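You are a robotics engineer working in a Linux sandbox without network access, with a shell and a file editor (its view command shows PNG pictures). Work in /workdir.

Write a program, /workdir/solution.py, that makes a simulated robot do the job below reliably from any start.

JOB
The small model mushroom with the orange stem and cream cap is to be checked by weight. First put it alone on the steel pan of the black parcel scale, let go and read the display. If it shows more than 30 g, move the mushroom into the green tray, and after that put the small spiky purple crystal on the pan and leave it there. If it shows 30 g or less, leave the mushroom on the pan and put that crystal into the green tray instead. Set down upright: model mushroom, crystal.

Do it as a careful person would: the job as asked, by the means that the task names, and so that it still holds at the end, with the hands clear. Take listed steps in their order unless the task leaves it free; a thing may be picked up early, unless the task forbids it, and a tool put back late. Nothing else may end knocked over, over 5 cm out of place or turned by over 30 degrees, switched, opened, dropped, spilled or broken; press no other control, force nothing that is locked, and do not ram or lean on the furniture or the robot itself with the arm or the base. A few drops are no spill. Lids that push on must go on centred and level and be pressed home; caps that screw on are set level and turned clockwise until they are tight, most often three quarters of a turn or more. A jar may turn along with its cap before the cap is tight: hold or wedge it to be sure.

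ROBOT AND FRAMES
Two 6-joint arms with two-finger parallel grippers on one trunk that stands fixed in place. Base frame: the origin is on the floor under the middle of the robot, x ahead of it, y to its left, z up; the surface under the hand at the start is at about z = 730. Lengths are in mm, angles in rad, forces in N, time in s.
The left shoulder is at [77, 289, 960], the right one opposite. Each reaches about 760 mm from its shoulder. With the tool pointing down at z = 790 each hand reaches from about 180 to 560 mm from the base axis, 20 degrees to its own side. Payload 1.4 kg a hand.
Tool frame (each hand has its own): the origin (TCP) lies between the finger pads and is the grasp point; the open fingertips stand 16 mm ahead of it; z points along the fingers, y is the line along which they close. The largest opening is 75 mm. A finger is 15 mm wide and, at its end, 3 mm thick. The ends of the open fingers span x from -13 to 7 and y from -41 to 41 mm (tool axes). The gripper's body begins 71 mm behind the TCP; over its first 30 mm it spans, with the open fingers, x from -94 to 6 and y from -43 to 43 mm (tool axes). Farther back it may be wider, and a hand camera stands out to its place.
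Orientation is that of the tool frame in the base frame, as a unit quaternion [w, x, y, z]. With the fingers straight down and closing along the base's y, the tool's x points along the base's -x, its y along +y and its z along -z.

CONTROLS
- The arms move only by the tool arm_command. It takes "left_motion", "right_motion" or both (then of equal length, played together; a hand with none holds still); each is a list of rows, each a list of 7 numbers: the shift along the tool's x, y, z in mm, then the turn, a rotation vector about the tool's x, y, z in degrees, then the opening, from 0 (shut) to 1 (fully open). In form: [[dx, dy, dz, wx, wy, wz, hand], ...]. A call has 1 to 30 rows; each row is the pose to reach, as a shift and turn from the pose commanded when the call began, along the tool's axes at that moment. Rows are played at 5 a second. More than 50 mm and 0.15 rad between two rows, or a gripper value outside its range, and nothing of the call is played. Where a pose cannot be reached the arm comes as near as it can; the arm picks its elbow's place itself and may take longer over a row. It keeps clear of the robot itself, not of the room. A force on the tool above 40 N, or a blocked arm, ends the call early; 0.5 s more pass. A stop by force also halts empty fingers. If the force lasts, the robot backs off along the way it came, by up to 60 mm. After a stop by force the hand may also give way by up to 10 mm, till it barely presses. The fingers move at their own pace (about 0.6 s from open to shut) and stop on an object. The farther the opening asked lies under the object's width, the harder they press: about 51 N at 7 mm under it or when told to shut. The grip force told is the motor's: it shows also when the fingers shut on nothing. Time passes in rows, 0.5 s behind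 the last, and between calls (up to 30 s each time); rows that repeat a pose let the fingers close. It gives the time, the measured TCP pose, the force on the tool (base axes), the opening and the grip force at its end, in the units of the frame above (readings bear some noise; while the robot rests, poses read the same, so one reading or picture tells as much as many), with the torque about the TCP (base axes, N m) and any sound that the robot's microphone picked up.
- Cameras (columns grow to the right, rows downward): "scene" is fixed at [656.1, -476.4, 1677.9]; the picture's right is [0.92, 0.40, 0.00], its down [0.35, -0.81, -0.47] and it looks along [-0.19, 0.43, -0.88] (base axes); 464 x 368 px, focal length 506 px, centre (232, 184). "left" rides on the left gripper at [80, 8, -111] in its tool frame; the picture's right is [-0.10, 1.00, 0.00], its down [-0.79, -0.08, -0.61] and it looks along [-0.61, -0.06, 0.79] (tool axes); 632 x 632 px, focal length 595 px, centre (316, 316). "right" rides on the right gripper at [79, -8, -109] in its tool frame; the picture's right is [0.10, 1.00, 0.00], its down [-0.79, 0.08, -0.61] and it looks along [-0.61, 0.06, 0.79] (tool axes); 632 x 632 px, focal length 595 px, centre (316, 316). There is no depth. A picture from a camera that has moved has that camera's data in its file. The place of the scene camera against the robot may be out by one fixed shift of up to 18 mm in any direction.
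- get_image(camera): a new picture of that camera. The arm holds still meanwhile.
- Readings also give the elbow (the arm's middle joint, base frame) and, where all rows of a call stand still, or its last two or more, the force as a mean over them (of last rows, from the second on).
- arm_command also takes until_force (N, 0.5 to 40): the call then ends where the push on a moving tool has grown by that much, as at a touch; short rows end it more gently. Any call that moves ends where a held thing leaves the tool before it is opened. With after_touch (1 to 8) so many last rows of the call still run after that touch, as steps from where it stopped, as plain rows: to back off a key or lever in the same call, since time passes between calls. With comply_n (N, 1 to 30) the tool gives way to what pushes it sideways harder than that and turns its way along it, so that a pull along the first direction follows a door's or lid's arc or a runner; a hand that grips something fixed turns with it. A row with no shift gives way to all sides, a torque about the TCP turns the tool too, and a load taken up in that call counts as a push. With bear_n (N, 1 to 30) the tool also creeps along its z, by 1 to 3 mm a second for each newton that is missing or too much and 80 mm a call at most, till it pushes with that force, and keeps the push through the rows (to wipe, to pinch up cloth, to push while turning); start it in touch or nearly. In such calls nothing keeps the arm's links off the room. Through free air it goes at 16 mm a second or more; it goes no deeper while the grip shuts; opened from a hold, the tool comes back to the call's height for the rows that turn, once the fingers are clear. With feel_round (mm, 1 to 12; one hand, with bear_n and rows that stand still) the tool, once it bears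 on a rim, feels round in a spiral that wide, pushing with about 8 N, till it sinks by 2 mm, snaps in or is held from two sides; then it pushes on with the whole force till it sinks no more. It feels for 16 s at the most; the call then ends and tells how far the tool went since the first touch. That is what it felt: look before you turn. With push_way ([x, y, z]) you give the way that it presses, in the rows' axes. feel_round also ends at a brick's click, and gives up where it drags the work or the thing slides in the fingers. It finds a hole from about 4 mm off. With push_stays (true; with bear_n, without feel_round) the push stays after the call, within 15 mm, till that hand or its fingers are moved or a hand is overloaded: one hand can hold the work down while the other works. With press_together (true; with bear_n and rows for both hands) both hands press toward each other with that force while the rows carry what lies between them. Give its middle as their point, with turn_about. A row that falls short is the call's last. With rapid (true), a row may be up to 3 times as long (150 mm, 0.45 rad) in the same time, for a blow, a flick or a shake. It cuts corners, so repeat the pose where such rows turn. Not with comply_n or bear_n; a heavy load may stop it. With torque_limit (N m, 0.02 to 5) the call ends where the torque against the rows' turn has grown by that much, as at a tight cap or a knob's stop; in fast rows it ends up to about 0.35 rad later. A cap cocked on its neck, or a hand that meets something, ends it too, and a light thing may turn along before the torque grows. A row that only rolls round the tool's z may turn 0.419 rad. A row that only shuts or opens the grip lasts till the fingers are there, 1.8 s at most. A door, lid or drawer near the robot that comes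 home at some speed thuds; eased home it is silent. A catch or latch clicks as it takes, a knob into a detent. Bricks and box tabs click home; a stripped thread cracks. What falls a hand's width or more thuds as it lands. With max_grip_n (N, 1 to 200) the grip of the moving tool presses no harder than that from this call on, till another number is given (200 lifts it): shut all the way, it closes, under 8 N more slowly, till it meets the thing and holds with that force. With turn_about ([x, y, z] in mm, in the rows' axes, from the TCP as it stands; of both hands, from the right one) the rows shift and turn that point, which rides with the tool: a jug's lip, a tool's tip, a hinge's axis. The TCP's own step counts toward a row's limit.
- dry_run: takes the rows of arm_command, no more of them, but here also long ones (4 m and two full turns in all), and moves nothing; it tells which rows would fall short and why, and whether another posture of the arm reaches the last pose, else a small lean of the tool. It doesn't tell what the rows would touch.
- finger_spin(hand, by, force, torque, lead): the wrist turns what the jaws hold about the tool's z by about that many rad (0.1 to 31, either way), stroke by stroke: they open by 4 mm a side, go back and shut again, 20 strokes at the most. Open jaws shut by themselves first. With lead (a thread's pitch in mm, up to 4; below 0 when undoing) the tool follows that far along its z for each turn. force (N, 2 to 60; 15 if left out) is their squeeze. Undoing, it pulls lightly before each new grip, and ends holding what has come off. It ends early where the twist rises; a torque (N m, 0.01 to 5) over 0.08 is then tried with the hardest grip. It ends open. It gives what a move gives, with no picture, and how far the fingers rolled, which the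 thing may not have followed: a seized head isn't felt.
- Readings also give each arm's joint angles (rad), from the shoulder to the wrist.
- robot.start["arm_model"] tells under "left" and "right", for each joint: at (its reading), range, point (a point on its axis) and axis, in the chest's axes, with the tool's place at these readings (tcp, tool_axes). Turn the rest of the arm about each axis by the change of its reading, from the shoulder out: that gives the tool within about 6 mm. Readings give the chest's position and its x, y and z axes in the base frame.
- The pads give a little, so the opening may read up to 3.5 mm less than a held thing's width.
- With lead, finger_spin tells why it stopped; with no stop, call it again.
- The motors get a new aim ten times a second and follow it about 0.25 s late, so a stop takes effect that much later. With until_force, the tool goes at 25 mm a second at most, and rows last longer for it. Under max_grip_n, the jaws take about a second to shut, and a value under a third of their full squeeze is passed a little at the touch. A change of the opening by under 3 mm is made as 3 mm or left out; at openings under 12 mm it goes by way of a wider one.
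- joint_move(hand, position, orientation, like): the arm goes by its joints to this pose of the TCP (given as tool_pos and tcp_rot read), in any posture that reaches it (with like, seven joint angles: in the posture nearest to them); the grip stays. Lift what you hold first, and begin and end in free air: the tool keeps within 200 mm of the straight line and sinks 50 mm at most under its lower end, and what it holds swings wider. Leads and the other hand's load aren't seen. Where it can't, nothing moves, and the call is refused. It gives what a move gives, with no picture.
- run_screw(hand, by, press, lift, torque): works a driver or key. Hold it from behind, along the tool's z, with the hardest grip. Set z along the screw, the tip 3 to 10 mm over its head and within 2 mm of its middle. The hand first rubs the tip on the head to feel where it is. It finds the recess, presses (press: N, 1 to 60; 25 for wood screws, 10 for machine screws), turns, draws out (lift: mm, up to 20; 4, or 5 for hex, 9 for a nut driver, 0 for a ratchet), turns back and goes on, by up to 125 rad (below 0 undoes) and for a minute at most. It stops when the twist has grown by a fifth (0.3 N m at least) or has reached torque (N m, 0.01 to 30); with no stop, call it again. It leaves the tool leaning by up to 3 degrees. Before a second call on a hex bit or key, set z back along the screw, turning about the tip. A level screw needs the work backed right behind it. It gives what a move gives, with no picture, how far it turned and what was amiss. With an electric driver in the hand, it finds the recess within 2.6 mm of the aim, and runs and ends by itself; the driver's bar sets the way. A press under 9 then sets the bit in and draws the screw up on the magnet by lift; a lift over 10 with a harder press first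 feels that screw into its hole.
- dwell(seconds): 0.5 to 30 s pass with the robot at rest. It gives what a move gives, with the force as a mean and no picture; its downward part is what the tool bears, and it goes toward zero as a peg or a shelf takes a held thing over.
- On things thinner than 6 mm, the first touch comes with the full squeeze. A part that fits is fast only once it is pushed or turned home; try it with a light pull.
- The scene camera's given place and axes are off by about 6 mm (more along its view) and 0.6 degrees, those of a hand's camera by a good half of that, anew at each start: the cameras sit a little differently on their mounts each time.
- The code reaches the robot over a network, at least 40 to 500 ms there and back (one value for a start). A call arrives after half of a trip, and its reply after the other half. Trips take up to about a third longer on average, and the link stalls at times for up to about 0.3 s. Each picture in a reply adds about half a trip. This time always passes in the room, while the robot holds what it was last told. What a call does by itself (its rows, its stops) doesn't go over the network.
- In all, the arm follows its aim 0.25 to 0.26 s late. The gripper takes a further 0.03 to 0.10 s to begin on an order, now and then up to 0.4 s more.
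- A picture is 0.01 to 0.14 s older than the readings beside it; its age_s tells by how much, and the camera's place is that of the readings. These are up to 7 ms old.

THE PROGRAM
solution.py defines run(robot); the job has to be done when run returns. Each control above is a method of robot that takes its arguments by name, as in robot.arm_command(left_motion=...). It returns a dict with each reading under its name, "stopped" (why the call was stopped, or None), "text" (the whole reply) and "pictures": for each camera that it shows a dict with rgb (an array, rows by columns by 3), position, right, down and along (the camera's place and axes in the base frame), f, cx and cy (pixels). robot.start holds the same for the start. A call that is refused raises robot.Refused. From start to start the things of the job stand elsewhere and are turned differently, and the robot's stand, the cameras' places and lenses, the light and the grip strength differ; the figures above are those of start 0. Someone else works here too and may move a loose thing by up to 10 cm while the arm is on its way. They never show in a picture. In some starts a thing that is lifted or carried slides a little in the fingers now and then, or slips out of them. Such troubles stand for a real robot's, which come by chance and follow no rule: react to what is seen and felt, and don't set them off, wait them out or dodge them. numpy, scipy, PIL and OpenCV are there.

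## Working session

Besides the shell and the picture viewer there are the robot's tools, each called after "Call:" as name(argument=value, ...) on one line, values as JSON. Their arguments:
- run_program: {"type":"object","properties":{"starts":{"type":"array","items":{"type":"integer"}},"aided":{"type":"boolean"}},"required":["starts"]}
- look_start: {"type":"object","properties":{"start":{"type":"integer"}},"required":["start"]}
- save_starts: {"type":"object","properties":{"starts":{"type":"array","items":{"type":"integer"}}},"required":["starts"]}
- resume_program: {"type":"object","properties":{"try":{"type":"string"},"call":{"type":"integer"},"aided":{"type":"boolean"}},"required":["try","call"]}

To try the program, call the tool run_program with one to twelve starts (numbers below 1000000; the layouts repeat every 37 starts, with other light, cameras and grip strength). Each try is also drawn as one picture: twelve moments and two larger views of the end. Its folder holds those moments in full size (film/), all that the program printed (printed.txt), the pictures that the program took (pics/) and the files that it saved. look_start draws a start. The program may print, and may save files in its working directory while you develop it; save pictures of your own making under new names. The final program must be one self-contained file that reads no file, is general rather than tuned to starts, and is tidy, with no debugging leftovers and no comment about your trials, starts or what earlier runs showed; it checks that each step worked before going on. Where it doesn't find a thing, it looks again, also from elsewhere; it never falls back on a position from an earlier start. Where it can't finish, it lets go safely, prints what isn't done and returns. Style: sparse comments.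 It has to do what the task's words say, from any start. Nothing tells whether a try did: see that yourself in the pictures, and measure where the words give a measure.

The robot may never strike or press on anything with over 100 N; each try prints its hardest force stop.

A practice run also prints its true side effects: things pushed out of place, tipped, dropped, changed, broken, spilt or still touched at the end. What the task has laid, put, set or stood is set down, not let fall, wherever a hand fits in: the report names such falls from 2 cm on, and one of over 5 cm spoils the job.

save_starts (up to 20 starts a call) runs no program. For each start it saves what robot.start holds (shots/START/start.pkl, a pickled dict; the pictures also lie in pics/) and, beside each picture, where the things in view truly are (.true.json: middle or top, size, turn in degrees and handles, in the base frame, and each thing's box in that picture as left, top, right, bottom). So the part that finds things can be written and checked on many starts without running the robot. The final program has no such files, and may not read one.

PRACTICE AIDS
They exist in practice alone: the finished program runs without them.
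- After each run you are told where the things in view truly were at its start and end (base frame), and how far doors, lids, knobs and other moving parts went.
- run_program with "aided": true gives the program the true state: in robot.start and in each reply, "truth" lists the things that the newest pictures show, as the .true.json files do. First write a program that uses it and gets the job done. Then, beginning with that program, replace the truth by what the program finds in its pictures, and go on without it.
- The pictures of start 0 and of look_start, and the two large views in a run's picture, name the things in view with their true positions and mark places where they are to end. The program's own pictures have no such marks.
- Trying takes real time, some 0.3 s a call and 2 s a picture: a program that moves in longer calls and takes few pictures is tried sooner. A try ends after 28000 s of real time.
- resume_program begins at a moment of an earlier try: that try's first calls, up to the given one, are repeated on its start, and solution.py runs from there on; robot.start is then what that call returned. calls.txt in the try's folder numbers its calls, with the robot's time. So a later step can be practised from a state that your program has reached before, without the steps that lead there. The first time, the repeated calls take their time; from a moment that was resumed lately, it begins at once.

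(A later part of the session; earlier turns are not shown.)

Call:
run_program(starts=[530,531,532,533,534,535,536,537,538,539,540,541])

```text
start 530: the program ran to its end; ended at 197 s after 140 calls; force stops 0; side effects: none; picture: runs/078_start530/film.png
truly, at the start (base frame, mm): model mushroom middle [453.0, -238.0, 761.0], turned -15.0 degrees; parcel scale pan top [418.0, 90.0, 748.0], turned -90.0 degrees; finished parts tray middle [647.0, 122.0, 740.0], turned -166.0 degrees; model crystal middle [428.0, -61.0, 751.0], turned -142.0 degrees; parcel scale middle [400.0, 90.0, 739.0], turned -90.0 degrees; ring diorama middle [400.0, -365.0, 829.0], turned -142.0 degrees; parcel scale tare button middle [314.0, 35.0, 749.0], slid to -0.0 (shut 0.0, open 2.0); model cat middle [319.0, -268.0, 750.0], turned -126.0 degrees; model turtle middle [336.0, -208.0, 738.0], turned -121.0 degrees; model penguin middle [335.0, -150.0, 747.0], turned -144.0 degrees; model frog middle [400.0, -160.0, 745.0], turned -142.0 degrees; first jointed lizard sixth link middle [560.0, -248.0, 735.0], turned to -14.0 degrees (shut -30.0, open 30.0)
truly, at the end (base frame, mm): model mushroom middle [651.0, 122.0, 765.0], turned 46.0 degrees; parcel scale pan top [418.0, 90.0, 748.0], turned -90.0 degrees; finished parts tray middle [647.0, 122.0, 740.0], turned -166.0 degrees; model crystal middle [407.0, 78.0, 769.0], turned -125.0 degrees; ring diorama middle [400.0, -365.0, 829.0], turned -142.0 degrees; model cat middle [319.0, -268.0, 750.0], turned -126.0 degrees; model turtle middle [336.0, -208.0, 738.0], turned -121.0 degrees; model penguin middle [335.0, -150.0, 747.0], turned -144.0 degrees; model frog middle [400.0, -160.0, 745.0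], turned -142.0 degrees
truly, parts that move: parcel scale tare button slides from 0 (shut) to 2 (open) mm: -0 at the start, -0 to -0 on the way, -0 at the end; first jointed lizard sixth link turns from -30 (shut) to 30 (open) degrees: -14 at the start, -14 to -14 on the way, -14 at the end; first jointed lizard fifth link turns from -30 (shut) to 30 (open) degrees: -22 at the start, -22 to -22 on the way, -22 at the end; first jointed lizard fourth link turns from -30 (shut) to 30 (open) degrees: -16 at the start, -16 to -16 on the way, -16 at the end; second jointed lizard sixth link turns from -30 (shut) to 30 (open) degrees: -14 at the start, -14 to -14 on the way, -14 at the end; first jointed lizard third link turns from -30 (shut) to 30 (open) degrees: 8 at the start, 8 to 8 on the way, 8 at the end; first jointed lizard second link turns from -30 (shut) to 30 (open) degrees: 18 at the start, 18 to 18 on the way, 18 at the end; second jointed lizard fifth link turns from -30 (shut) to 30 (open) degrees: -22 at the start, -22 to -22 on the way, -22 at the end
The display shows 55 g.
Trying again: the mushroom is not where it was.
Done.

start 531: the program ran to its end; ended at 268 s after 132 calls; force stops 0; side effects: none; picture: runs/078_start531/film.png
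truly, at the start (base frame, mm): model mushroom middle [528.0, -161.0, 761.0], turned -50.0 degrees; parcel scale pan top [418.0, 90.0, 748.0], turned -90.0 degrees; finished parts tray middle [577.0, 82.0, 740.0], turned -92.0 degrees; model crystal middle [418.0, -46.0, 751.0], turned -49.0 degrees; ring diorama middle [400.0, -365.0, 829.0], turned -142.0 degrees; parcel scale middle [400.0, 90.0, 739.0], turned -90.0 degrees; parcel scale tare button middle [314.0, 35.0, 749.0], slid to -0.0 (shut 0.0, open 2.0); model cat middle [319.0, -268.0, 750.0], turned -126.0 degrees; model turtle middle [336.0, -208.0, 738.0], turned -121.0 degrees; model penguin middle [335.0, -150.0, 747.0], turned -144.0 degrees; model frog middle [400.0, -160.0, 745.0], turned -142.0 degrees; first jointed lizard sixth link middle [560.0, -248.0, 735.0], turned to -14.0 degrees (shut -30.0, open 30.0); second jointed lizard sixth link middle [595.0, -280.0, 735.0], turned to -14.0 degrees (shut -30.0, open 30.0); second jointed lizard fifth link middle [622.0, -279.0, 735.0], turned to -22.0 degrees (shut -30.0, open 30.0); ring diorama middle [720.0, -380.0, 829.0], turned -145.0 degrees; first jointed lizard fifth link middle [587.0, -236.0, 736.0], turned to -22.0 degrees (shut -30.0, open 30.0)
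truly, at the end (base frame, mm): model mushroom middle [578.0, 85.0, 765.0], turned 27.0 degrees; parcel scale pan top [418.0, 90.0, 748.0], turned -90.0 degrees; finished parts tray middle [577.0, 82.0, 740.0], turned -92.0 degrees; model crystal middle [420.0, 92.0, 769.0], turned -36.0 degrees; ring diorama middle [400.0, -365.0, 829.0], turned -142.0 degrees; model cat middle [319.0, -268.0, 750.0], turned -126.0 degrees; model turtle middle [336.0, -208.0, 738.0], turned -121.0 degrees; model penguin middle [335.0, -150.0, 747.0], turned -144.0 degrees; model frog middle [400.0, -160.0, 745.0], turned -142.0 degrees
truly, parts that move: parcel scale tare button slides from 0 (shut) to 2 (open) mm: -0 at the start, -0 to -0 on the way, -0 at the end; first jointed lizard sixth link turns from -30 (shut) to 30 (open) degrees: -14 at the start, -14 to -14 on the way, -14 at the end; second jointed lizard sixth link turns from -30 (shut) to 30 (open) degrees: -14 at the start, -14 to -14 on the way, -14 at the end; second jointed lizard fifth link turns from -30 (shut) to 30 (open) degrees: -22 at the start, -22 to -22 on the way, -22 at the end; first jointed lizard fifth link turns from -30 (shut) to 30 (open) degrees: -22 at the start, -22 to -22 on the way, -22 at the end; first jointed lizard fourth link turns from -30 (shut) to 30 (open) degrees: -16 at the start, -16 to -16 on the way, -16 at the end; first jointed lizard third link turns from -30 (shut) to 30 (open) degrees: 8 at the start, 8 to 8 on the way, 8 at the end; first jointed lizard second link turns from -30 (shut) to 30 (open) degrees: 18 at the start, 18 to 18 on the way, 18 at the end
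Trying again: the mushroom is not where it was.
The display shows 55 g.
Done.

start 532: the program ran to its end; ended at 214 s after 128 calls; force stops 0; side effects: none; picture: runs/078_start532/film.png
truly, at the start (base frame, mm): model mushroom middle [522.0, -160.0, 761.0], turned -107.0 degrees; parcel scale pan top [468.0, 90.0, 748.0], turned -90.0 degrees; finished parts tray middle [695.0, 152.0, 740.0], turned 90.0 degrees; model crystal middle [510.0, -67.0, 751.0], turned -166.0 degrees; ring diorama middle [450.0, -365.0, 829.0], turned -142.0 degrees; parcel scale tare button middle [364.0, 35.0, 749.0], slid to -0.0 (shut 0.0, open 2.0); parcel scale middle [450.0, 90.0, 739.0], turned -90.0 degrees; model cat middle [369.0, -268.0, 750.0], turned -126.0 degrees; model turtle middle [386.0, -208.0, 738.0], turned -121.0 degrees; model penguin middle [385.0, -150.0, 747.0], turned -144.0 degrees; model frog middle [450.0, -160.0, 745.0], turned -142.0 degrees; first jointed lizard sixth link middle [610.0, -248.0, 735.0], turned to -14.0 degrees (shut -30.0, open 30.0); second jointed lizard sixth link middle [645.0, -280.0, 735.0], turned to -14.0 degrees (shut -30.0, open 30.0)
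truly, at the end (base frame, mm): model mushroom middle [696.0, 153.0, 765.0], turned -66.0 degrees; parcel scale pan top [468.0, 90.0, 748.0], turned -90.0 degrees; finished parts tray middle [695.0, 152.0, 740.0], turned 90.0 degrees; model crystal middle [477.0, 90.0, 769.0], turned -156.0 degrees; ring diorama middle [450.0, -365.0, 829.0], turned -142.0 degrees; model cat middle [369.0, -268.0, 750.0], turned -126.0 degrees; model turtle middle [386.0, -208.0, 738.0], turned -121.0 degrees
truly, parts that move: parcel scale tare button slides from 0 (shut) to 2 (open) mm: -0 at the start, -0 to -0 on the way, -0 at the end; first jointed lizard sixth link turns from -30 (shut) to 30 (open) degrees: -14 at the start, -14 to -14 on the way, -14 at the end; second jointed lizard sixth link turns from -30 (shut) to 30 (open) degrees: -14 at the start, -14 to -14 on the way, -14 at the end; first jointed lizard fifth link turns from -30 (shut) to 30 (open) degrees: -22 at the start, -22 to -22 on the way, -22 at the end; first jointed lizard fourth link turns from -30 (shut) to 30 (open) degrees: -16 at the start, -16 to -16 on the way, -16 at the end; first jointed lizard third link turns from -30 (shut) to 30 (open) degrees: 8 at the start, 8 to 8 on the way, 8 at the end; first jointed lizard second link turns from -30 (shut) to 30 (open) degrees: 18 at the start, 18 to 18 on the way, 18 at the end; second jointed lizard fifth link turns from -30 (shut) to 30 (open) degrees: -22 at the start, -22 to -22 on the way, -22 at the end
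The display shows 55 g.
Done.

start 533: the program ran to its end; ended at 222 s after 136 calls; force stops 0; side effects: none; picture: runs/078_start533/film.png
truly, at the start (base frame, mm): model mushroom middle [464.0, -277.0, 761.0], turned -105.0 degrees; parcel scale pan top [468.0, 40.0, 748.0], turned -90.0 degrees; finished parts tray middle [666.0, -1.0, 740.0], turned 158.0 degrees; model crystal middle [505.0, -84.0, 751.0], turned -159.0 degrees; parcel scale tare button middle [364.0, -15.0, 749.0], slid to -0.0 (shut 0.0, open 2.0); ring diorama middle [450.0, -415.0, 829.0], turned -142.0 degrees; parcel scale middle [450.0, 40.0, 739.0], turned -90.0 degrees; model cat middle [369.0, -318.0, 750.0], turned -126.0 degrees; model penguin middle [385.0, -200.0, 747.0], turned -144.0 degrees; model turtle middle [386.0, -258.0, 738.0], turned -121.0 degrees; model frog middle [450.0, -210.0, 745.0], turned -142.0 degrees
truly, at the end (base frame, mm): model mushroom middle [653.0, 6.0, 765.0], turned 11.0 degrees; parcel scale pan top [468.0, 40.0, 748.0], turned -90.0 degrees; finished parts tray middle [666.0, -1.0, 740.0], turned 158.0 degrees; model crystal middle [461.0, 33.0, 769.0], turned -138.0 degrees; ring diorama middle [450.0, -415.0, 829.0], turned -142.0 degrees; model cat middle [369.0, -318.0, 750.0], turned -126.0 degrees; model turtle middle [386.0, -258.0, 738.0], turned -121.0 degrees; model penguin middle [385.0, -200.0, 747.0], turned -144.0 degrees; model frog middle [450.0, -210.0, 745.0], turned -142.0 degrees
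truly, parts that move: parcel scale tare button slides from 0 (shut) to 2 (open) mm: -0 at the start, -0 to -0 on the way, -0 at the end; first jointed lizard sixth link turns from -30 (shut) to 30 (open) degrees: -14 at the start, -14 to -14 on the way, -14 at the end; first jointed lizard fifth link turns from -30 (shut) to 30 (open) degrees: -22 at the start, -22 to -22 on the way, -22 at the end; first jointed lizard fourth link turns from -30 (shut) to 30 (open) degrees: -16 at the start, -16 to -16 on the way, -16 at the end; first jointed lizard third link turns from -30 (shut) to 30 (open) degrees: 8 at the start, 8 to 8 on the way, 8 at the end; first jointed lizard second link turns from -30 (shut) to 30 (open) degrees: 18 at the start, 18 to 18 on the way, 18 at the end; second jointed lizard sixth link turns from -30 (shut) to 30 (open) degrees: -14 at the start, -14 to -14 on the way, -14 at the end; second jointed lizard fifth link turns from -30 (shut) to 30 (open) degrees: -22 at the start, -22 to -22 on the way, -22 at the end
The display shows 55 g.
Trying again: the mushroom is not where it was set down.
Done.

start 534: the program ran to its end; ended at 192 s after 131 calls; force stops 0; side effects: none; picture: runs/078_start534/film.png
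truly, at the start (base frame, mm): model mushroom middle [478.0, -169.0, 761.0], turned 2.0 degrees; parcel scale pan top [418.0, 90.0, 748.0], turned -90.0 degrees; finished parts tray middle [654.0, 87.0, 740.0], turned -72.0 degrees; model crystal middle [392.0, -87.0, 751.0], turned 39.0 degrees; parcel scale tare button middle [314.0, 35.0, 749.0], slid to -0.0 (shut 0.0, open 2.0); ring diorama middle [400.0, -365.0, 829.0], turned -142.0 degrees; parcel scale middle [400.0, 90.0, 739.0], turned -90.0 degrees; model cat middle [319.0, -268.0, 750.0], turned -126.0 degrees; model penguin middle [335.0, -150.0, 747.0], turned -144.0 degrees; model frog middle [400.0, -160.0, 745.0], turned -142.0 degrees; model turtle middle [336.0, -208.0, 738.0], turned -121.0 degrees; first jointed lizard sixth link middle [560.0, -248.0, 735.0], turned to -14.0 degrees (shut -30.0, open 30.0); second jointed lizard sixth link middle [595.0, -280.0, 735.0], turned to -14.0 degrees (shut -30.0, open 30.0); second jointed lizard fifth link middle [622.0, -279.0, 735.0], turned to -22.0 degrees (shut -30.0, open 30.0); ring diorama middle [720.0, -380.0, 829.0], turned -145.0 degrees; first jointed lizard fifth link middle [587.0, -236.0, 736.0], turned to -22.0 degrees (shut -30.0, open 30.0)
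truly, at the end (base frame, mm): model mushroom middle [652.0, 89.0, 765.0], turned 41.0 degrees; parcel scale pan top [418.0, 90.0, 748.0], turned -90.0 degrees; finished parts tray middle [654.0, 87.0, 740.0], turned -72.0 degrees; model crystal middle [428.0, 87.0, 769.0], turned 57.0 degrees; ring diorama middle [400.0, -365.0, 829.0], turned -142.0 degrees; model cat middle [319.0, -268.0, 750.0], turned -126.0 degrees; model turtle middle [336.0, -208.0, 738.0], turned -121.0 degrees
truly, parts that move: parcel scale tare button slides from 0 (shut) to 2 (open) mm: -0 at the start, -0 to -0 on the way, -0 at the end; first jointed lizard sixth link turns from -30 (shut) to 30 (open) degrees: -14 at the start, -14 to -14 on the way, -14 at the end; second jointed lizard sixth link turns from -30 (shut) to 30 (open) degrees: -14 at the start, -14 to -14 on the way, -14 at the end; second jointed lizard fifth link turns from -30 (shut) to 30 (open) degrees: -22 at the start, -22 to -22 on the way, -22 at the end; first jointed lizard fifth link turns from -30 (shut) to 30 (open) degrees: -22 at the start, -22 to -22 on the way, -22 at the end; first jointed lizard fourth link turns from -30 (shut) to 30 (open) degrees: -16 at the start, -16 to -16 on the way, -16 at the end; first jointed lizard third link turns from -30 (shut) to 30 (open) degrees: 8 at the start, 8 to 8 on the way, 8 at the end; first jointed lizard second link turns from -30 (shut) to 30 (open) degrees: 18 at the start, 18 to 18 on the way, 18 at the end
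The display shows 55 g.
Done.

start 535: the program ran to its end; ended at 205 s after 128 calls; force stops 0; side effects: none; picture: runs/078_start535/film.png
truly, at the start (base frame, mm): model mushroom middle [560.0, -248.0, 761.0], turned -65.0 degrees; parcel scale pan top [468.0, 40.0, 748.0], turned -90.0 degrees; finished parts tray middle [690.0, 26.0, 740.0], turned -73.0 degrees; model crystal middle [538.0, -127.0, 751.0], turned 9.0 degrees; parcel scale tare button middle [364.0, -15.0, 749.0], slid to -0.0 (shut 0.0, open 2.0); parcel scale middle [450.0, 40.0, 739.0], turned -90.0 degrees; ring diorama middle [450.0, -415.0, 829.0], turned -142.0 degrees; model cat middle [369.0, -318.0, 750.0], turned -126.0 degrees; model penguin middle [385.0, -200.0, 747.0], turned -144.0 degrees; model turtle middle [386.0, -258.0, 738.0], turned -121.0 degrees; model frog middle [450.0, -210.0, 745.0], turned -142.0 degrees
truly, at the end (base frame, mm): model mushroom middle [685.0, 52.0, 765.0], turned -18.0 degrees; parcel scale pan top [468.0, 40.0, 748.0], turned -90.0 degrees; finished parts tray middle [690.0, 26.0, 740.0], turned -73.0 degrees; model crystal middle [460.0, 31.0, 769.0], turned 29.0 degrees; ring diorama middle [450.0, -415.0, 829.0], turned -142.0 degrees; model cat middle [369.0, -318.0, 750.0], turned -126.0 degrees; model turtle middle [386.0, -258.0, 738.0], turned -121.0 degrees; model penguin middle [385.0, -200.0, 747.0], turned -144.0 degrees; model frog middle [450.0, -210.0, 745.0], turned -142.0 degrees
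truly, parts that move: parcel scale tare button slides from 0 (shut) to 2 (open) mm: -0 at the start, -0 to -0 on the way, -0 at the end; first jointed lizard sixth link turns from -30 (shut) to 30 (open) degrees: -14 at the start, -14 to -14 on the way, -14 at the end; first jointed lizard fifth link turns from -30 (shut) to 30 (open) degrees: -22 at the start, -22 to -22 on the way, -22 at the end; first jointed lizard fourth link turns from -30 (shut) to 30 (open) degrees: -16 at the start, -16 to -16 on the way, -16 at the end; second jointed lizard sixth link turns from -30 (shut) to 30 (open) degrees: -14 at the start, -14 to -14 on the way, -14 at the end; first jointed lizard third link turns from -30 (shut) to 30 (open) degrees: 8 at the start, 8 to 8 on the way, 8 at the end; first jointed lizard second link turns from -30 (shut) to 30 (open) degrees: 18 at the start, 18 to 18 on the way, 18 at the end; second jointed lizard fifth link turns from -30 (shut) to 30 (open) degrees: -22 at the start, -22 to -22 on the way, -22 at the end
The display shows 55 g.
Done.

start 536: the program ran to its end; ended at 187 s after 130 calls; force stops 0; side effects: none; picture: runs/078_start536/film.png
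truly, at the start (base frame, mm): model mushroom middle [532.0, -269.0, 761.0], turned -105.0 degrees; parcel scale pan top [468.0, 40.0, 748.0], turned -90.0 degrees; finished parts tray middle [681.0, -18.0, 740.0], turned -14.0 degrees; model crystal middle [489.0, -135.0, 751.0], turned -45.0 degrees; parcel scale tare button middle [364.0, -15.0, 749.0], slid to -0.0 (shut 0.0, open 2.0); ring diorama middle [450.0, -415.0, 829.0], turned -142.0 degrees; parcel scale middle [450.0, 40.0, 739.0], turned -90.0 degrees; model cat middle [369.0, -318.0, 750.0], turned -126.0 degrees; model turtle middle [386.0, -258.0, 738.0], turned -121.0 degrees; model penguin middle [385.0, -200.0, 747.0], turned -144.0 degrees; model frog middle [450.0, -210.0, 745.0], turned -142.0 degrees
truly, at the end (base frame, mm): model mushroom middle [672.0, -12.0, 765.0], turned -8.0 degrees; parcel scale pan top [468.0, 40.0, 748.0], turned -90.0 degrees; finished parts tray middle [681.0, -18.0, 740.0], turned -14.0 degrees; model crystal middle [473.0, 47.0, 769.0], turned -12.0 degrees; ring diorama middle [450.0, -415.0, 829.0], turned -142.0 degrees; model cat middle [369.0, -318.0, 750.0], turned -126.0 degrees; model turtle middle [386.0, -258.0, 738.0], turned -121.0 degrees; model penguin middle [385.0, -200.0, 747.0], turned -144.0 degrees; model frog middle [450.0, -210.0, 745.0], turned -142.0 degrees
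truly, parts that move: parcel scale tare button slides from 0 (shut) to 2 (open) mm: -0 at the start, -0 to -0 on the way, -0 at the end; first jointed lizard sixth link turns from -30 (shut) to 30 (open) degrees: -14 at the start, -14 to -14 on the way, -14 at the end; first jointed lizard fifth link turns from -30 (shut) to 30 (open) degrees: -22 at the start, -22 to -22 on the way, -22 at the end; first jointed lizard fourth link turns from -30 (shut) to 30 (open) degrees: -16 at the start, -16 to -16 on the way, -16 at the end; first jointed lizard third link turns from -30 (shut) to 30 (open) degrees: 8 at the start, 8 to 8 on the way, 8 at the end; first jointed lizard second link turns from -30 (shut) to 30 (open) degrees: 18 at the start, 18 to 18 on the way, 18 at the end; second jointed lizard sixth link turns from -30 (shut) to 30 (open) degrees: -14 at the start, -14 to -14 on the way, -14 at the end; first jointed lizard first link turns from -30 (shut) to 30 (open) degrees: 14 at the start, 14 to 14 on the way, 14 at the end
The display shows 55 g.
Trying again: the mushroom is not where it was.
Done.

start 537: the program ran to its end; ended at 255 s after 133 calls; force stops 0; side effects: none; picture: runs/078_start537/film.png
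truly, at the start (base frame, mm): model mushroom middle [499.0, -280.0, 761.0], turned 88.0 degrees; parcel scale pan top [468.0, 40.0, 748.0], turned -90.0 degrees; finished parts tray middle [660.0, -22.0, 740.0], turned 109.0 degrees; model crystal middle [405.0, -106.0, 751.0], turned 123.0 degrees; model cat middle [369.0, -318.0, 750.0], turned -126.0 degrees; ring diorama middle [450.0, -415.0, 829.0], turned -142.0 degrees; model turtle middle [386.0, -258.0, 738.0], turned -121.0 degrees; model penguin middle [385.0, -200.0, 747.0], turned -144.0 degrees; model frog middle [450.0, -210.0, 745.0], turned -142.0 degrees; parcel scale tare button middle [364.0, -15.0, 749.0], slid to -0.0 (shut 0.0, open 2.0); first jointed lizard sixth link middle [610.0, -298.0, 735.0], turned to -14.0 degrees (shut -30.0, open 30.0); first jointed lizard fifth link middle [637.0, -286.0, 736.0], turned to -22.0 degrees (shut -30.0, open 30.0); parcel scale middle [450.0, 40.0, 739.0], turned -90.0 degrees; second jointed lizard sixth link middle [645.0, -330.0, 735.0], turned to -14.0 degrees (shut -30.0, open 30.0); first jointed lizard fourth link middle [660.0, -267.0, 736.0], turned to -16.0 degrees (shut -30.0, open 30.0); first jointed lizard third link middle [674.0, -242.0, 737.0], turned to 8.0 degrees (shut -30.0, open 30.0)
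truly, at the end (base frame, mm): model mushroom middle [663.0, -21.0, 765.0], turned 103.0 degrees; parcel scale pan top [468.0, 40.0, 748.0], turned -90.0 degrees; finished parts tray middle [660.0, -22.0, 740.0], turned 109.0 degrees; model crystal middle [456.0, 50.0, 769.0], turned 141.0 degrees; ring diorama middle [450.0, -415.0, 829.0], turned -142.0 degrees; model cat middle [369.0, -318.0, 750.0], turned -126.0 degrees; model turtle middle [386.0, -258.0, 738.0], turned -121.0 degrees; model penguin middle [385.0, -200.0, 747.0], turned -144.0 degrees; model frog middle [450.0, -210.0, 745.0], turned -142.0 degrees
truly, parts that move: parcel scale tare button slides from 0 (shut) to 2 (open) mm: -0 at the start, -0 to -0 on the way, -0 at the end; first jointed lizard sixth link turns from -30 (shut) to 30 (open) degrees: -14 at the start, -14 to -14 on the way, -14 at the end; first jointed lizard fifth link turns from -30 (shut) to 30 (open) degrees: -22 at the start, -22 to -22 on the way, -22 at the end; second jointed lizard sixth link turns from -30 (shut) to 30 (open) degrees: -14 at the start, -14 to -14 on the way, -14 at the end; first jointed lizard fourth link turns from -30 (shut) to 30 (open) degrees: -16 at the start, -16 to -16 on the way, -16 at the end; first jointed lizard third link turns from -30 (shut) to 30 (open) degrees: 8 at the start, 8 to 8 on the way, 8 at the end; second jointed lizard fifth link turns from -30 (shut) to 30 (open) degrees: -22 at the start, -22 to -22 on the way, -22 at the end; first jointed lizard second link turns from -30 (shut) to 30 (open) degrees: 18 at the start, 18 to 18 on the way, 18 at the end
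Trying again: the mushroom is not where it was.
The display shows 55 g.
Done.

start 538: the program ran to its end; ended at 253 s after 152 calls; force stops 0; side effects: none; picture: runs/078_start538/film.png
truly, at the start (base frame, mm): model mushroom middle [607.0, -135.0, 761.0], turned 15.0 degrees; parcel scale pan top [468.0, 140.0, 748.0], turned -90.0 degrees; finished parts tray middle [702.0, 200.0, 740.0], turned -7.0 degrees; model crystal middle [589.0, -28.0, 751.0], turned 104.0 degrees; parcel scale tare button middle [364.0, 85.0, 749.0], slid to -0.0 (shut 0.0, open 2.0); parcel scale middle [450.0, 140.0, 739.0], turned -90.0 degrees; ring diorama middle [450.0, -315.0, 829.0], turned -142.0 degrees; model cat middle [370.0, -218.0, 750.0], turned -126.0 degrees; model penguin middle [385.0, -100.0, 747.0], turned -144.0 degrees; model frog middle [450.0, -110.0, 745.0], turned -142.0 degrees; model turtle middle [386.0, -158.0, 738.0], turned -121.0 degrees; first jointed lizard sixth link middle [610.0, -198.0, 735.0], turned to -14.0 degrees (shut -30.0, open 30.0); second jointed lizard sixth link middle [645.0, -230.0, 735.0], turned to -14.0 degrees (shut -30.0, open 30.0)
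truly, at the end (base frame, mm): model mushroom middle [692.0, 200.0, 765.0], turned -24.0 degrees; parcel scale pan top [468.0, 140.0, 748.0], turned -90.0 degrees; finished parts tray middle [702.0, 200.0, 740.0], turned -7.0 degrees; model crystal middle [474.0, 145.0, 769.0], turned 144.0 degrees; ring diorama middle [450.0, -315.0, 829.0], turned -142.0 degrees; model cat middle [370.0, -218.0, 750.0], turned -126.0 degrees
truly, parts that move: parcel scale tare button slides from 0 (shut) to 2 (open) mm: -0 at the start, -0 to -0 on the way, -0 at the end; first jointed lizard sixth link turns from -30 (shut) to 30 (open) degrees: -14 at the start, -14 to -14 on the way, -14 at the end; second jointed lizard sixth link turns from -30 (shut) to 30 (open) degrees: -14 at the start, -14 to -14 on the way, -14 at the end; first jointed lizard first link turns from -30 (shut) to 30 (open) degrees: 14 at the start, 14 to 14 on the way, 14 at the end; first jointed lizard second link turns from -30 (shut) to 30 (open) degrees: 18 at the start, 18 to 18 on the way, 18 at the end; first jointed lizard fifth link turns from -30 (shut) to 30 (open) degrees: -22 at the start, -22 to -22 on the way, -22 at the end; first jointed lizard fourth link turns from -30 (shut) to 30 (open) degrees: -16 at the start, -16 to -16 on the way, -16 at the end; first jointed lizard third link turns from -30 (shut) to 30 (open) degrees: 8 at the start, 8 to 8 on the way, 8 at the end
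Trying again: the mushroom is not where it was.
The display shows 55 g.
Done.

start 539: the program ran to its end; ended at 250 s after 148 calls; force stops 0; side effects: none; picture: runs/078_start539/film.png
truly, at the start (base frame, mm): model mushroom middle [539.0, -78.0, 761.0], turned -154.0 degrees; parcel scale pan top [468.0, 140.0, 748.0], turned -90.0 degrees; finished parts tray middle [653.0, 210.0, 740.0], turned 96.0 degrees; model crystal middle [464.0, -12.0, 751.0], turned 12.0 degrees; ring diorama middle [450.0, -315.0, 829.0], turned -142.0 degrees; parcel scale middle [450.0, 140.0, 739.0], turned -90.0 degrees; parcel scale tare button middle [364.0, 85.0, 749.0], slid to -0.0 (shut 0.0, open 2.0); model cat middle [369.0, -218.0, 750.0], turned -126.0 degrees; model turtle middle [386.0, -158.0, 738.0], turned -121.0 degrees; model penguin middle [385.0, -100.0, 747.0], turned -144.0 degrees; model frog middle [450.0, -110.0, 745.0], turned -142.0 degrees; first jointed lizard sixth link middle [610.0, -198.0, 735.0], turned to -14.0 degrees (shut -30.0, open 30.0); second jointed lizard sixth link middle [645.0, -230.0, 735.0], turned to -14.0 degrees (shut -30.0, open 30.0)
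truly, at the end (base frame, mm): model mushroom middle [657.0, 210.0, 765.0], turned -47.0 degrees; parcel scale pan top [468.0, 140.0, 748.0], turned -90.0 degrees; finished parts tray middle [653.0, 210.0, 740.0], turned 96.0 degrees; model crystal middle [471.0, 142.0, 769.0], turned 28.0 degrees; ring diorama middle [450.0, -315.0, 829.0], turned -142.0 degrees; model cat middle [369.0, -218.0, 750.0], turned -126.0 degrees; model turtle middle [386.0, -158.0, 738.0], turned -121.0 degrees
truly, parts that move: parcel scale tare button slides from 0 (shut) to 2 (open) mm: -0 at the start, -0 to -0 on the way, -0 at the end; first jointed lizard sixth link turns from -30 (shut) to 30 (open) degrees: -14 at the start, -14 to -14 on the way, -14 at the end; second jointed lizard sixth link turns from -30 (shut) to 30 (open) degrees: -14 at the start, -14 to -14 on the way, -14 at the end; first jointed lizard fifth link turns from -30 (shut) to 30 (open) degrees: -22 at the start, -22 to -22 on the way, -22 at the end; first jointed lizard fourth link turns from -30 (shut) to 30 (open) degrees: -16 at the start, -16 to -16 on the way, -16 at the end; first jointed lizard third link turns from -30 (shut) to 30 (open) degrees: 8 at the start, 8 to 8 on the way, 8 at the end; first jointed lizard second link turns from -30 (shut) to 30 (open) degrees: 18 at the start, 18 to 18 on the way, 18 at the end; second jointed lizard fifth link turns from -30 (shut) to 30 (open) degrees: -22 at the start, -22 to -22 on the way, -22 at the end
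Trying again: the mushroom is not where it was.
The display shows 55 g.
Done.

start 540: the program ran to its end; ended at 236 s after 153 calls; force stops 0; side effects: none; picture: runs/078_start540/film.png
truly, at the start (base frame, mm): model mushroom middle [546.0, -184.0, 761.0], turned 178.0 degrees; parcel scale pan top [468.0, 140.0, 748.0], turned -90.0 degrees; finished parts tray middle [675.0, 158.0, 740.0], turned -15.0 degrees; model crystal middle [548.0, 8.0, 751.0], turned 91.0 degrees; parcel scale tare button middle [364.0, 85.0, 749.0], slid to -0.0 (shut 0.0, open 2.0); ring diorama middle [450.0, -315.0, 829.0], turned -142.0 degrees; parcel scale middle [450.0, 140.0, 739.0], turned -90.0 degrees; model cat middle [369.0, -218.0, 750.0], turned -126.0 degrees; model penguin middle [385.0, -100.0, 747.0], turned -144.0 degrees; model turtle middle [386.0, -158.0, 738.0], turned -121.0 degrees; model frog middle [450.0, -110.0, 745.0], turned -142.0 degrees
truly, at the end (base frame, mm): model mushroom middle [666.0, 165.0, 765.0], turned -21.0 degrees; parcel scale pan top [468.0, 140.0, 748.0], turned -90.0 degrees; finished parts tray middle [675.0, 158.0, 740.0], turned -15.0 degrees; model crystal middle [477.0, 137.0, 769.0], turned 100.0 degrees; ring diorama middle [450.0, -315.0, 829.0], turned -142.0 degrees; model cat middle [369.0, -218.0, 750.0], turned -126.0 degrees
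truly, parts that move: parcel scale tare button slides from 0 (shut) to 2 (open) mm: -0 at the start, -0 to -0 on the way, -0 at the end; first jointed lizard sixth link turns from -30 (shut) to 30 (open) degrees: -14 at the start, -14 to -14 on the way, -14 at the end; first jointed lizard fifth link turns from -30 (shut) to 30 (open) degrees: -22 at the start, -22 to -22 on the way, -22 at the end; first jointed lizard fourth link turns from -30 (shut) to 30 (open) degrees: -16 at the start, -16 to -16 on the way, -16 at the end; first jointed lizard third link turns from -30 (shut) to 30 (open) degrees: 8 at the start, 8 to 8 on the way, 8 at the end; first jointed lizard second link turns from -30 (shut) to 30 (open) degrees: 18 at the start, 18 to 18 on the way, 18 at the end; second jointed lizard sixth link turns from -30 (shut) to 30 (open) degrees: -14 at the start, -14 to -14 on the way, -14 at the end; first jointed lizard first link turns from -30 (shut) to 30 (open) degrees: 14 at the start, 14 to 14 on the way, 14 at the end
The display shows 55 g.
Done.

start 541: the program ran to its end; ended at 204 s after 144 calls; force stops 0; side effects: none; picture: runs/078_start541/film.png
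truly, at the start (base frame, mm): model mushroom middle [535.0, -159.0, 761.0], turned -151.0 degrees; parcel scale pan top [418.0, 140.0, 748.0], turned -90.0 degrees; finished parts tray middle [591.0, 142.0, 740.0], turned -95.0 degrees; model crystal middle [437.0, 15.0, 751.0], turned 161.0 degrees; parcel scale tare button middle [314.0, 85.0, 749.0], slid to -0.0 (shut 0.0, open 2.0); ring diorama middle [400.0, -315.0, 829.0], turned -142.0 degrees; parcel scale middle [400.0, 140.0, 739.0], turned -90.0 degrees; model cat middle [319.0, -218.0, 750.0], turned -126.0 degrees; model penguin middle [335.0, -100.0, 747.0], turned -144.0 degrees; model frog middle [400.0, -110.0, 745.0], turned -142.0 degrees; model turtle middle [336.0, -158.0, 738.0], turned -121.0 degrees
truly, at the end (base frame, mm): model mushroom middle [590.0, 140.0, 765.0], turned -121.0 degrees; parcel scale pan top [418.0, 140.0, 748.0], turned -90.0 degrees; finished parts tray middle [591.0, 142.0, 740.0], turned -95.0 degrees; model crystal middle [410.0, 141.0, 769.0], turned 171.0 degrees; ring diorama middle [400.0, -315.0, 829.0], turned -142.0 degrees; model cat middle [319.0, -218.0, 750.0], turned -126.0 degrees; model turtle middle [336.0, -158.0, 738.0], turned -121.0 degrees
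truly, parts that move: parcel scale tare button slides from 0 (shut) to 2 (open) mm: -0 at the start, -0 to -0 on the way, -0 at the end; first jointed lizard sixth link turns from -30 (shut) to 30 (open) degrees: -14 at the start, -14 to -14 on the way, -14 at the end; first jointed lizard fifth link turns from -30 (shut) to 30 (open) degrees: -22 at the start, -22 to -22 on the way, -22 at the end; second jointed lizard sixth link turns from -30 (shut) to 30 (open) degrees: -14 at the start, -14 to -14 on the way, -14 at the end; first jointed lizard fourth link turns from -30 (shut) to 30 (open) degrees: -16 at the start, -16 to -16 on the way, -16 at the end; first jointed lizard third link turns from -30 (shut) to 30 (open) degrees: 8 at the start, 8 to 8 on the way, 8 at the end; first jointed lizard second link turns from -30 (shut) to 30 (open) degrees: 18 at the start, 18 to 18 on the way, 18 at the end; second jointed lizard fifth link turns from -30 (shut) to 30 (open) degrees: -22 at the start, -22 to -22 on the way, -22 at the end
Trying again: the mushroom is not where it was.
The display shows 55 g.
Done.
```

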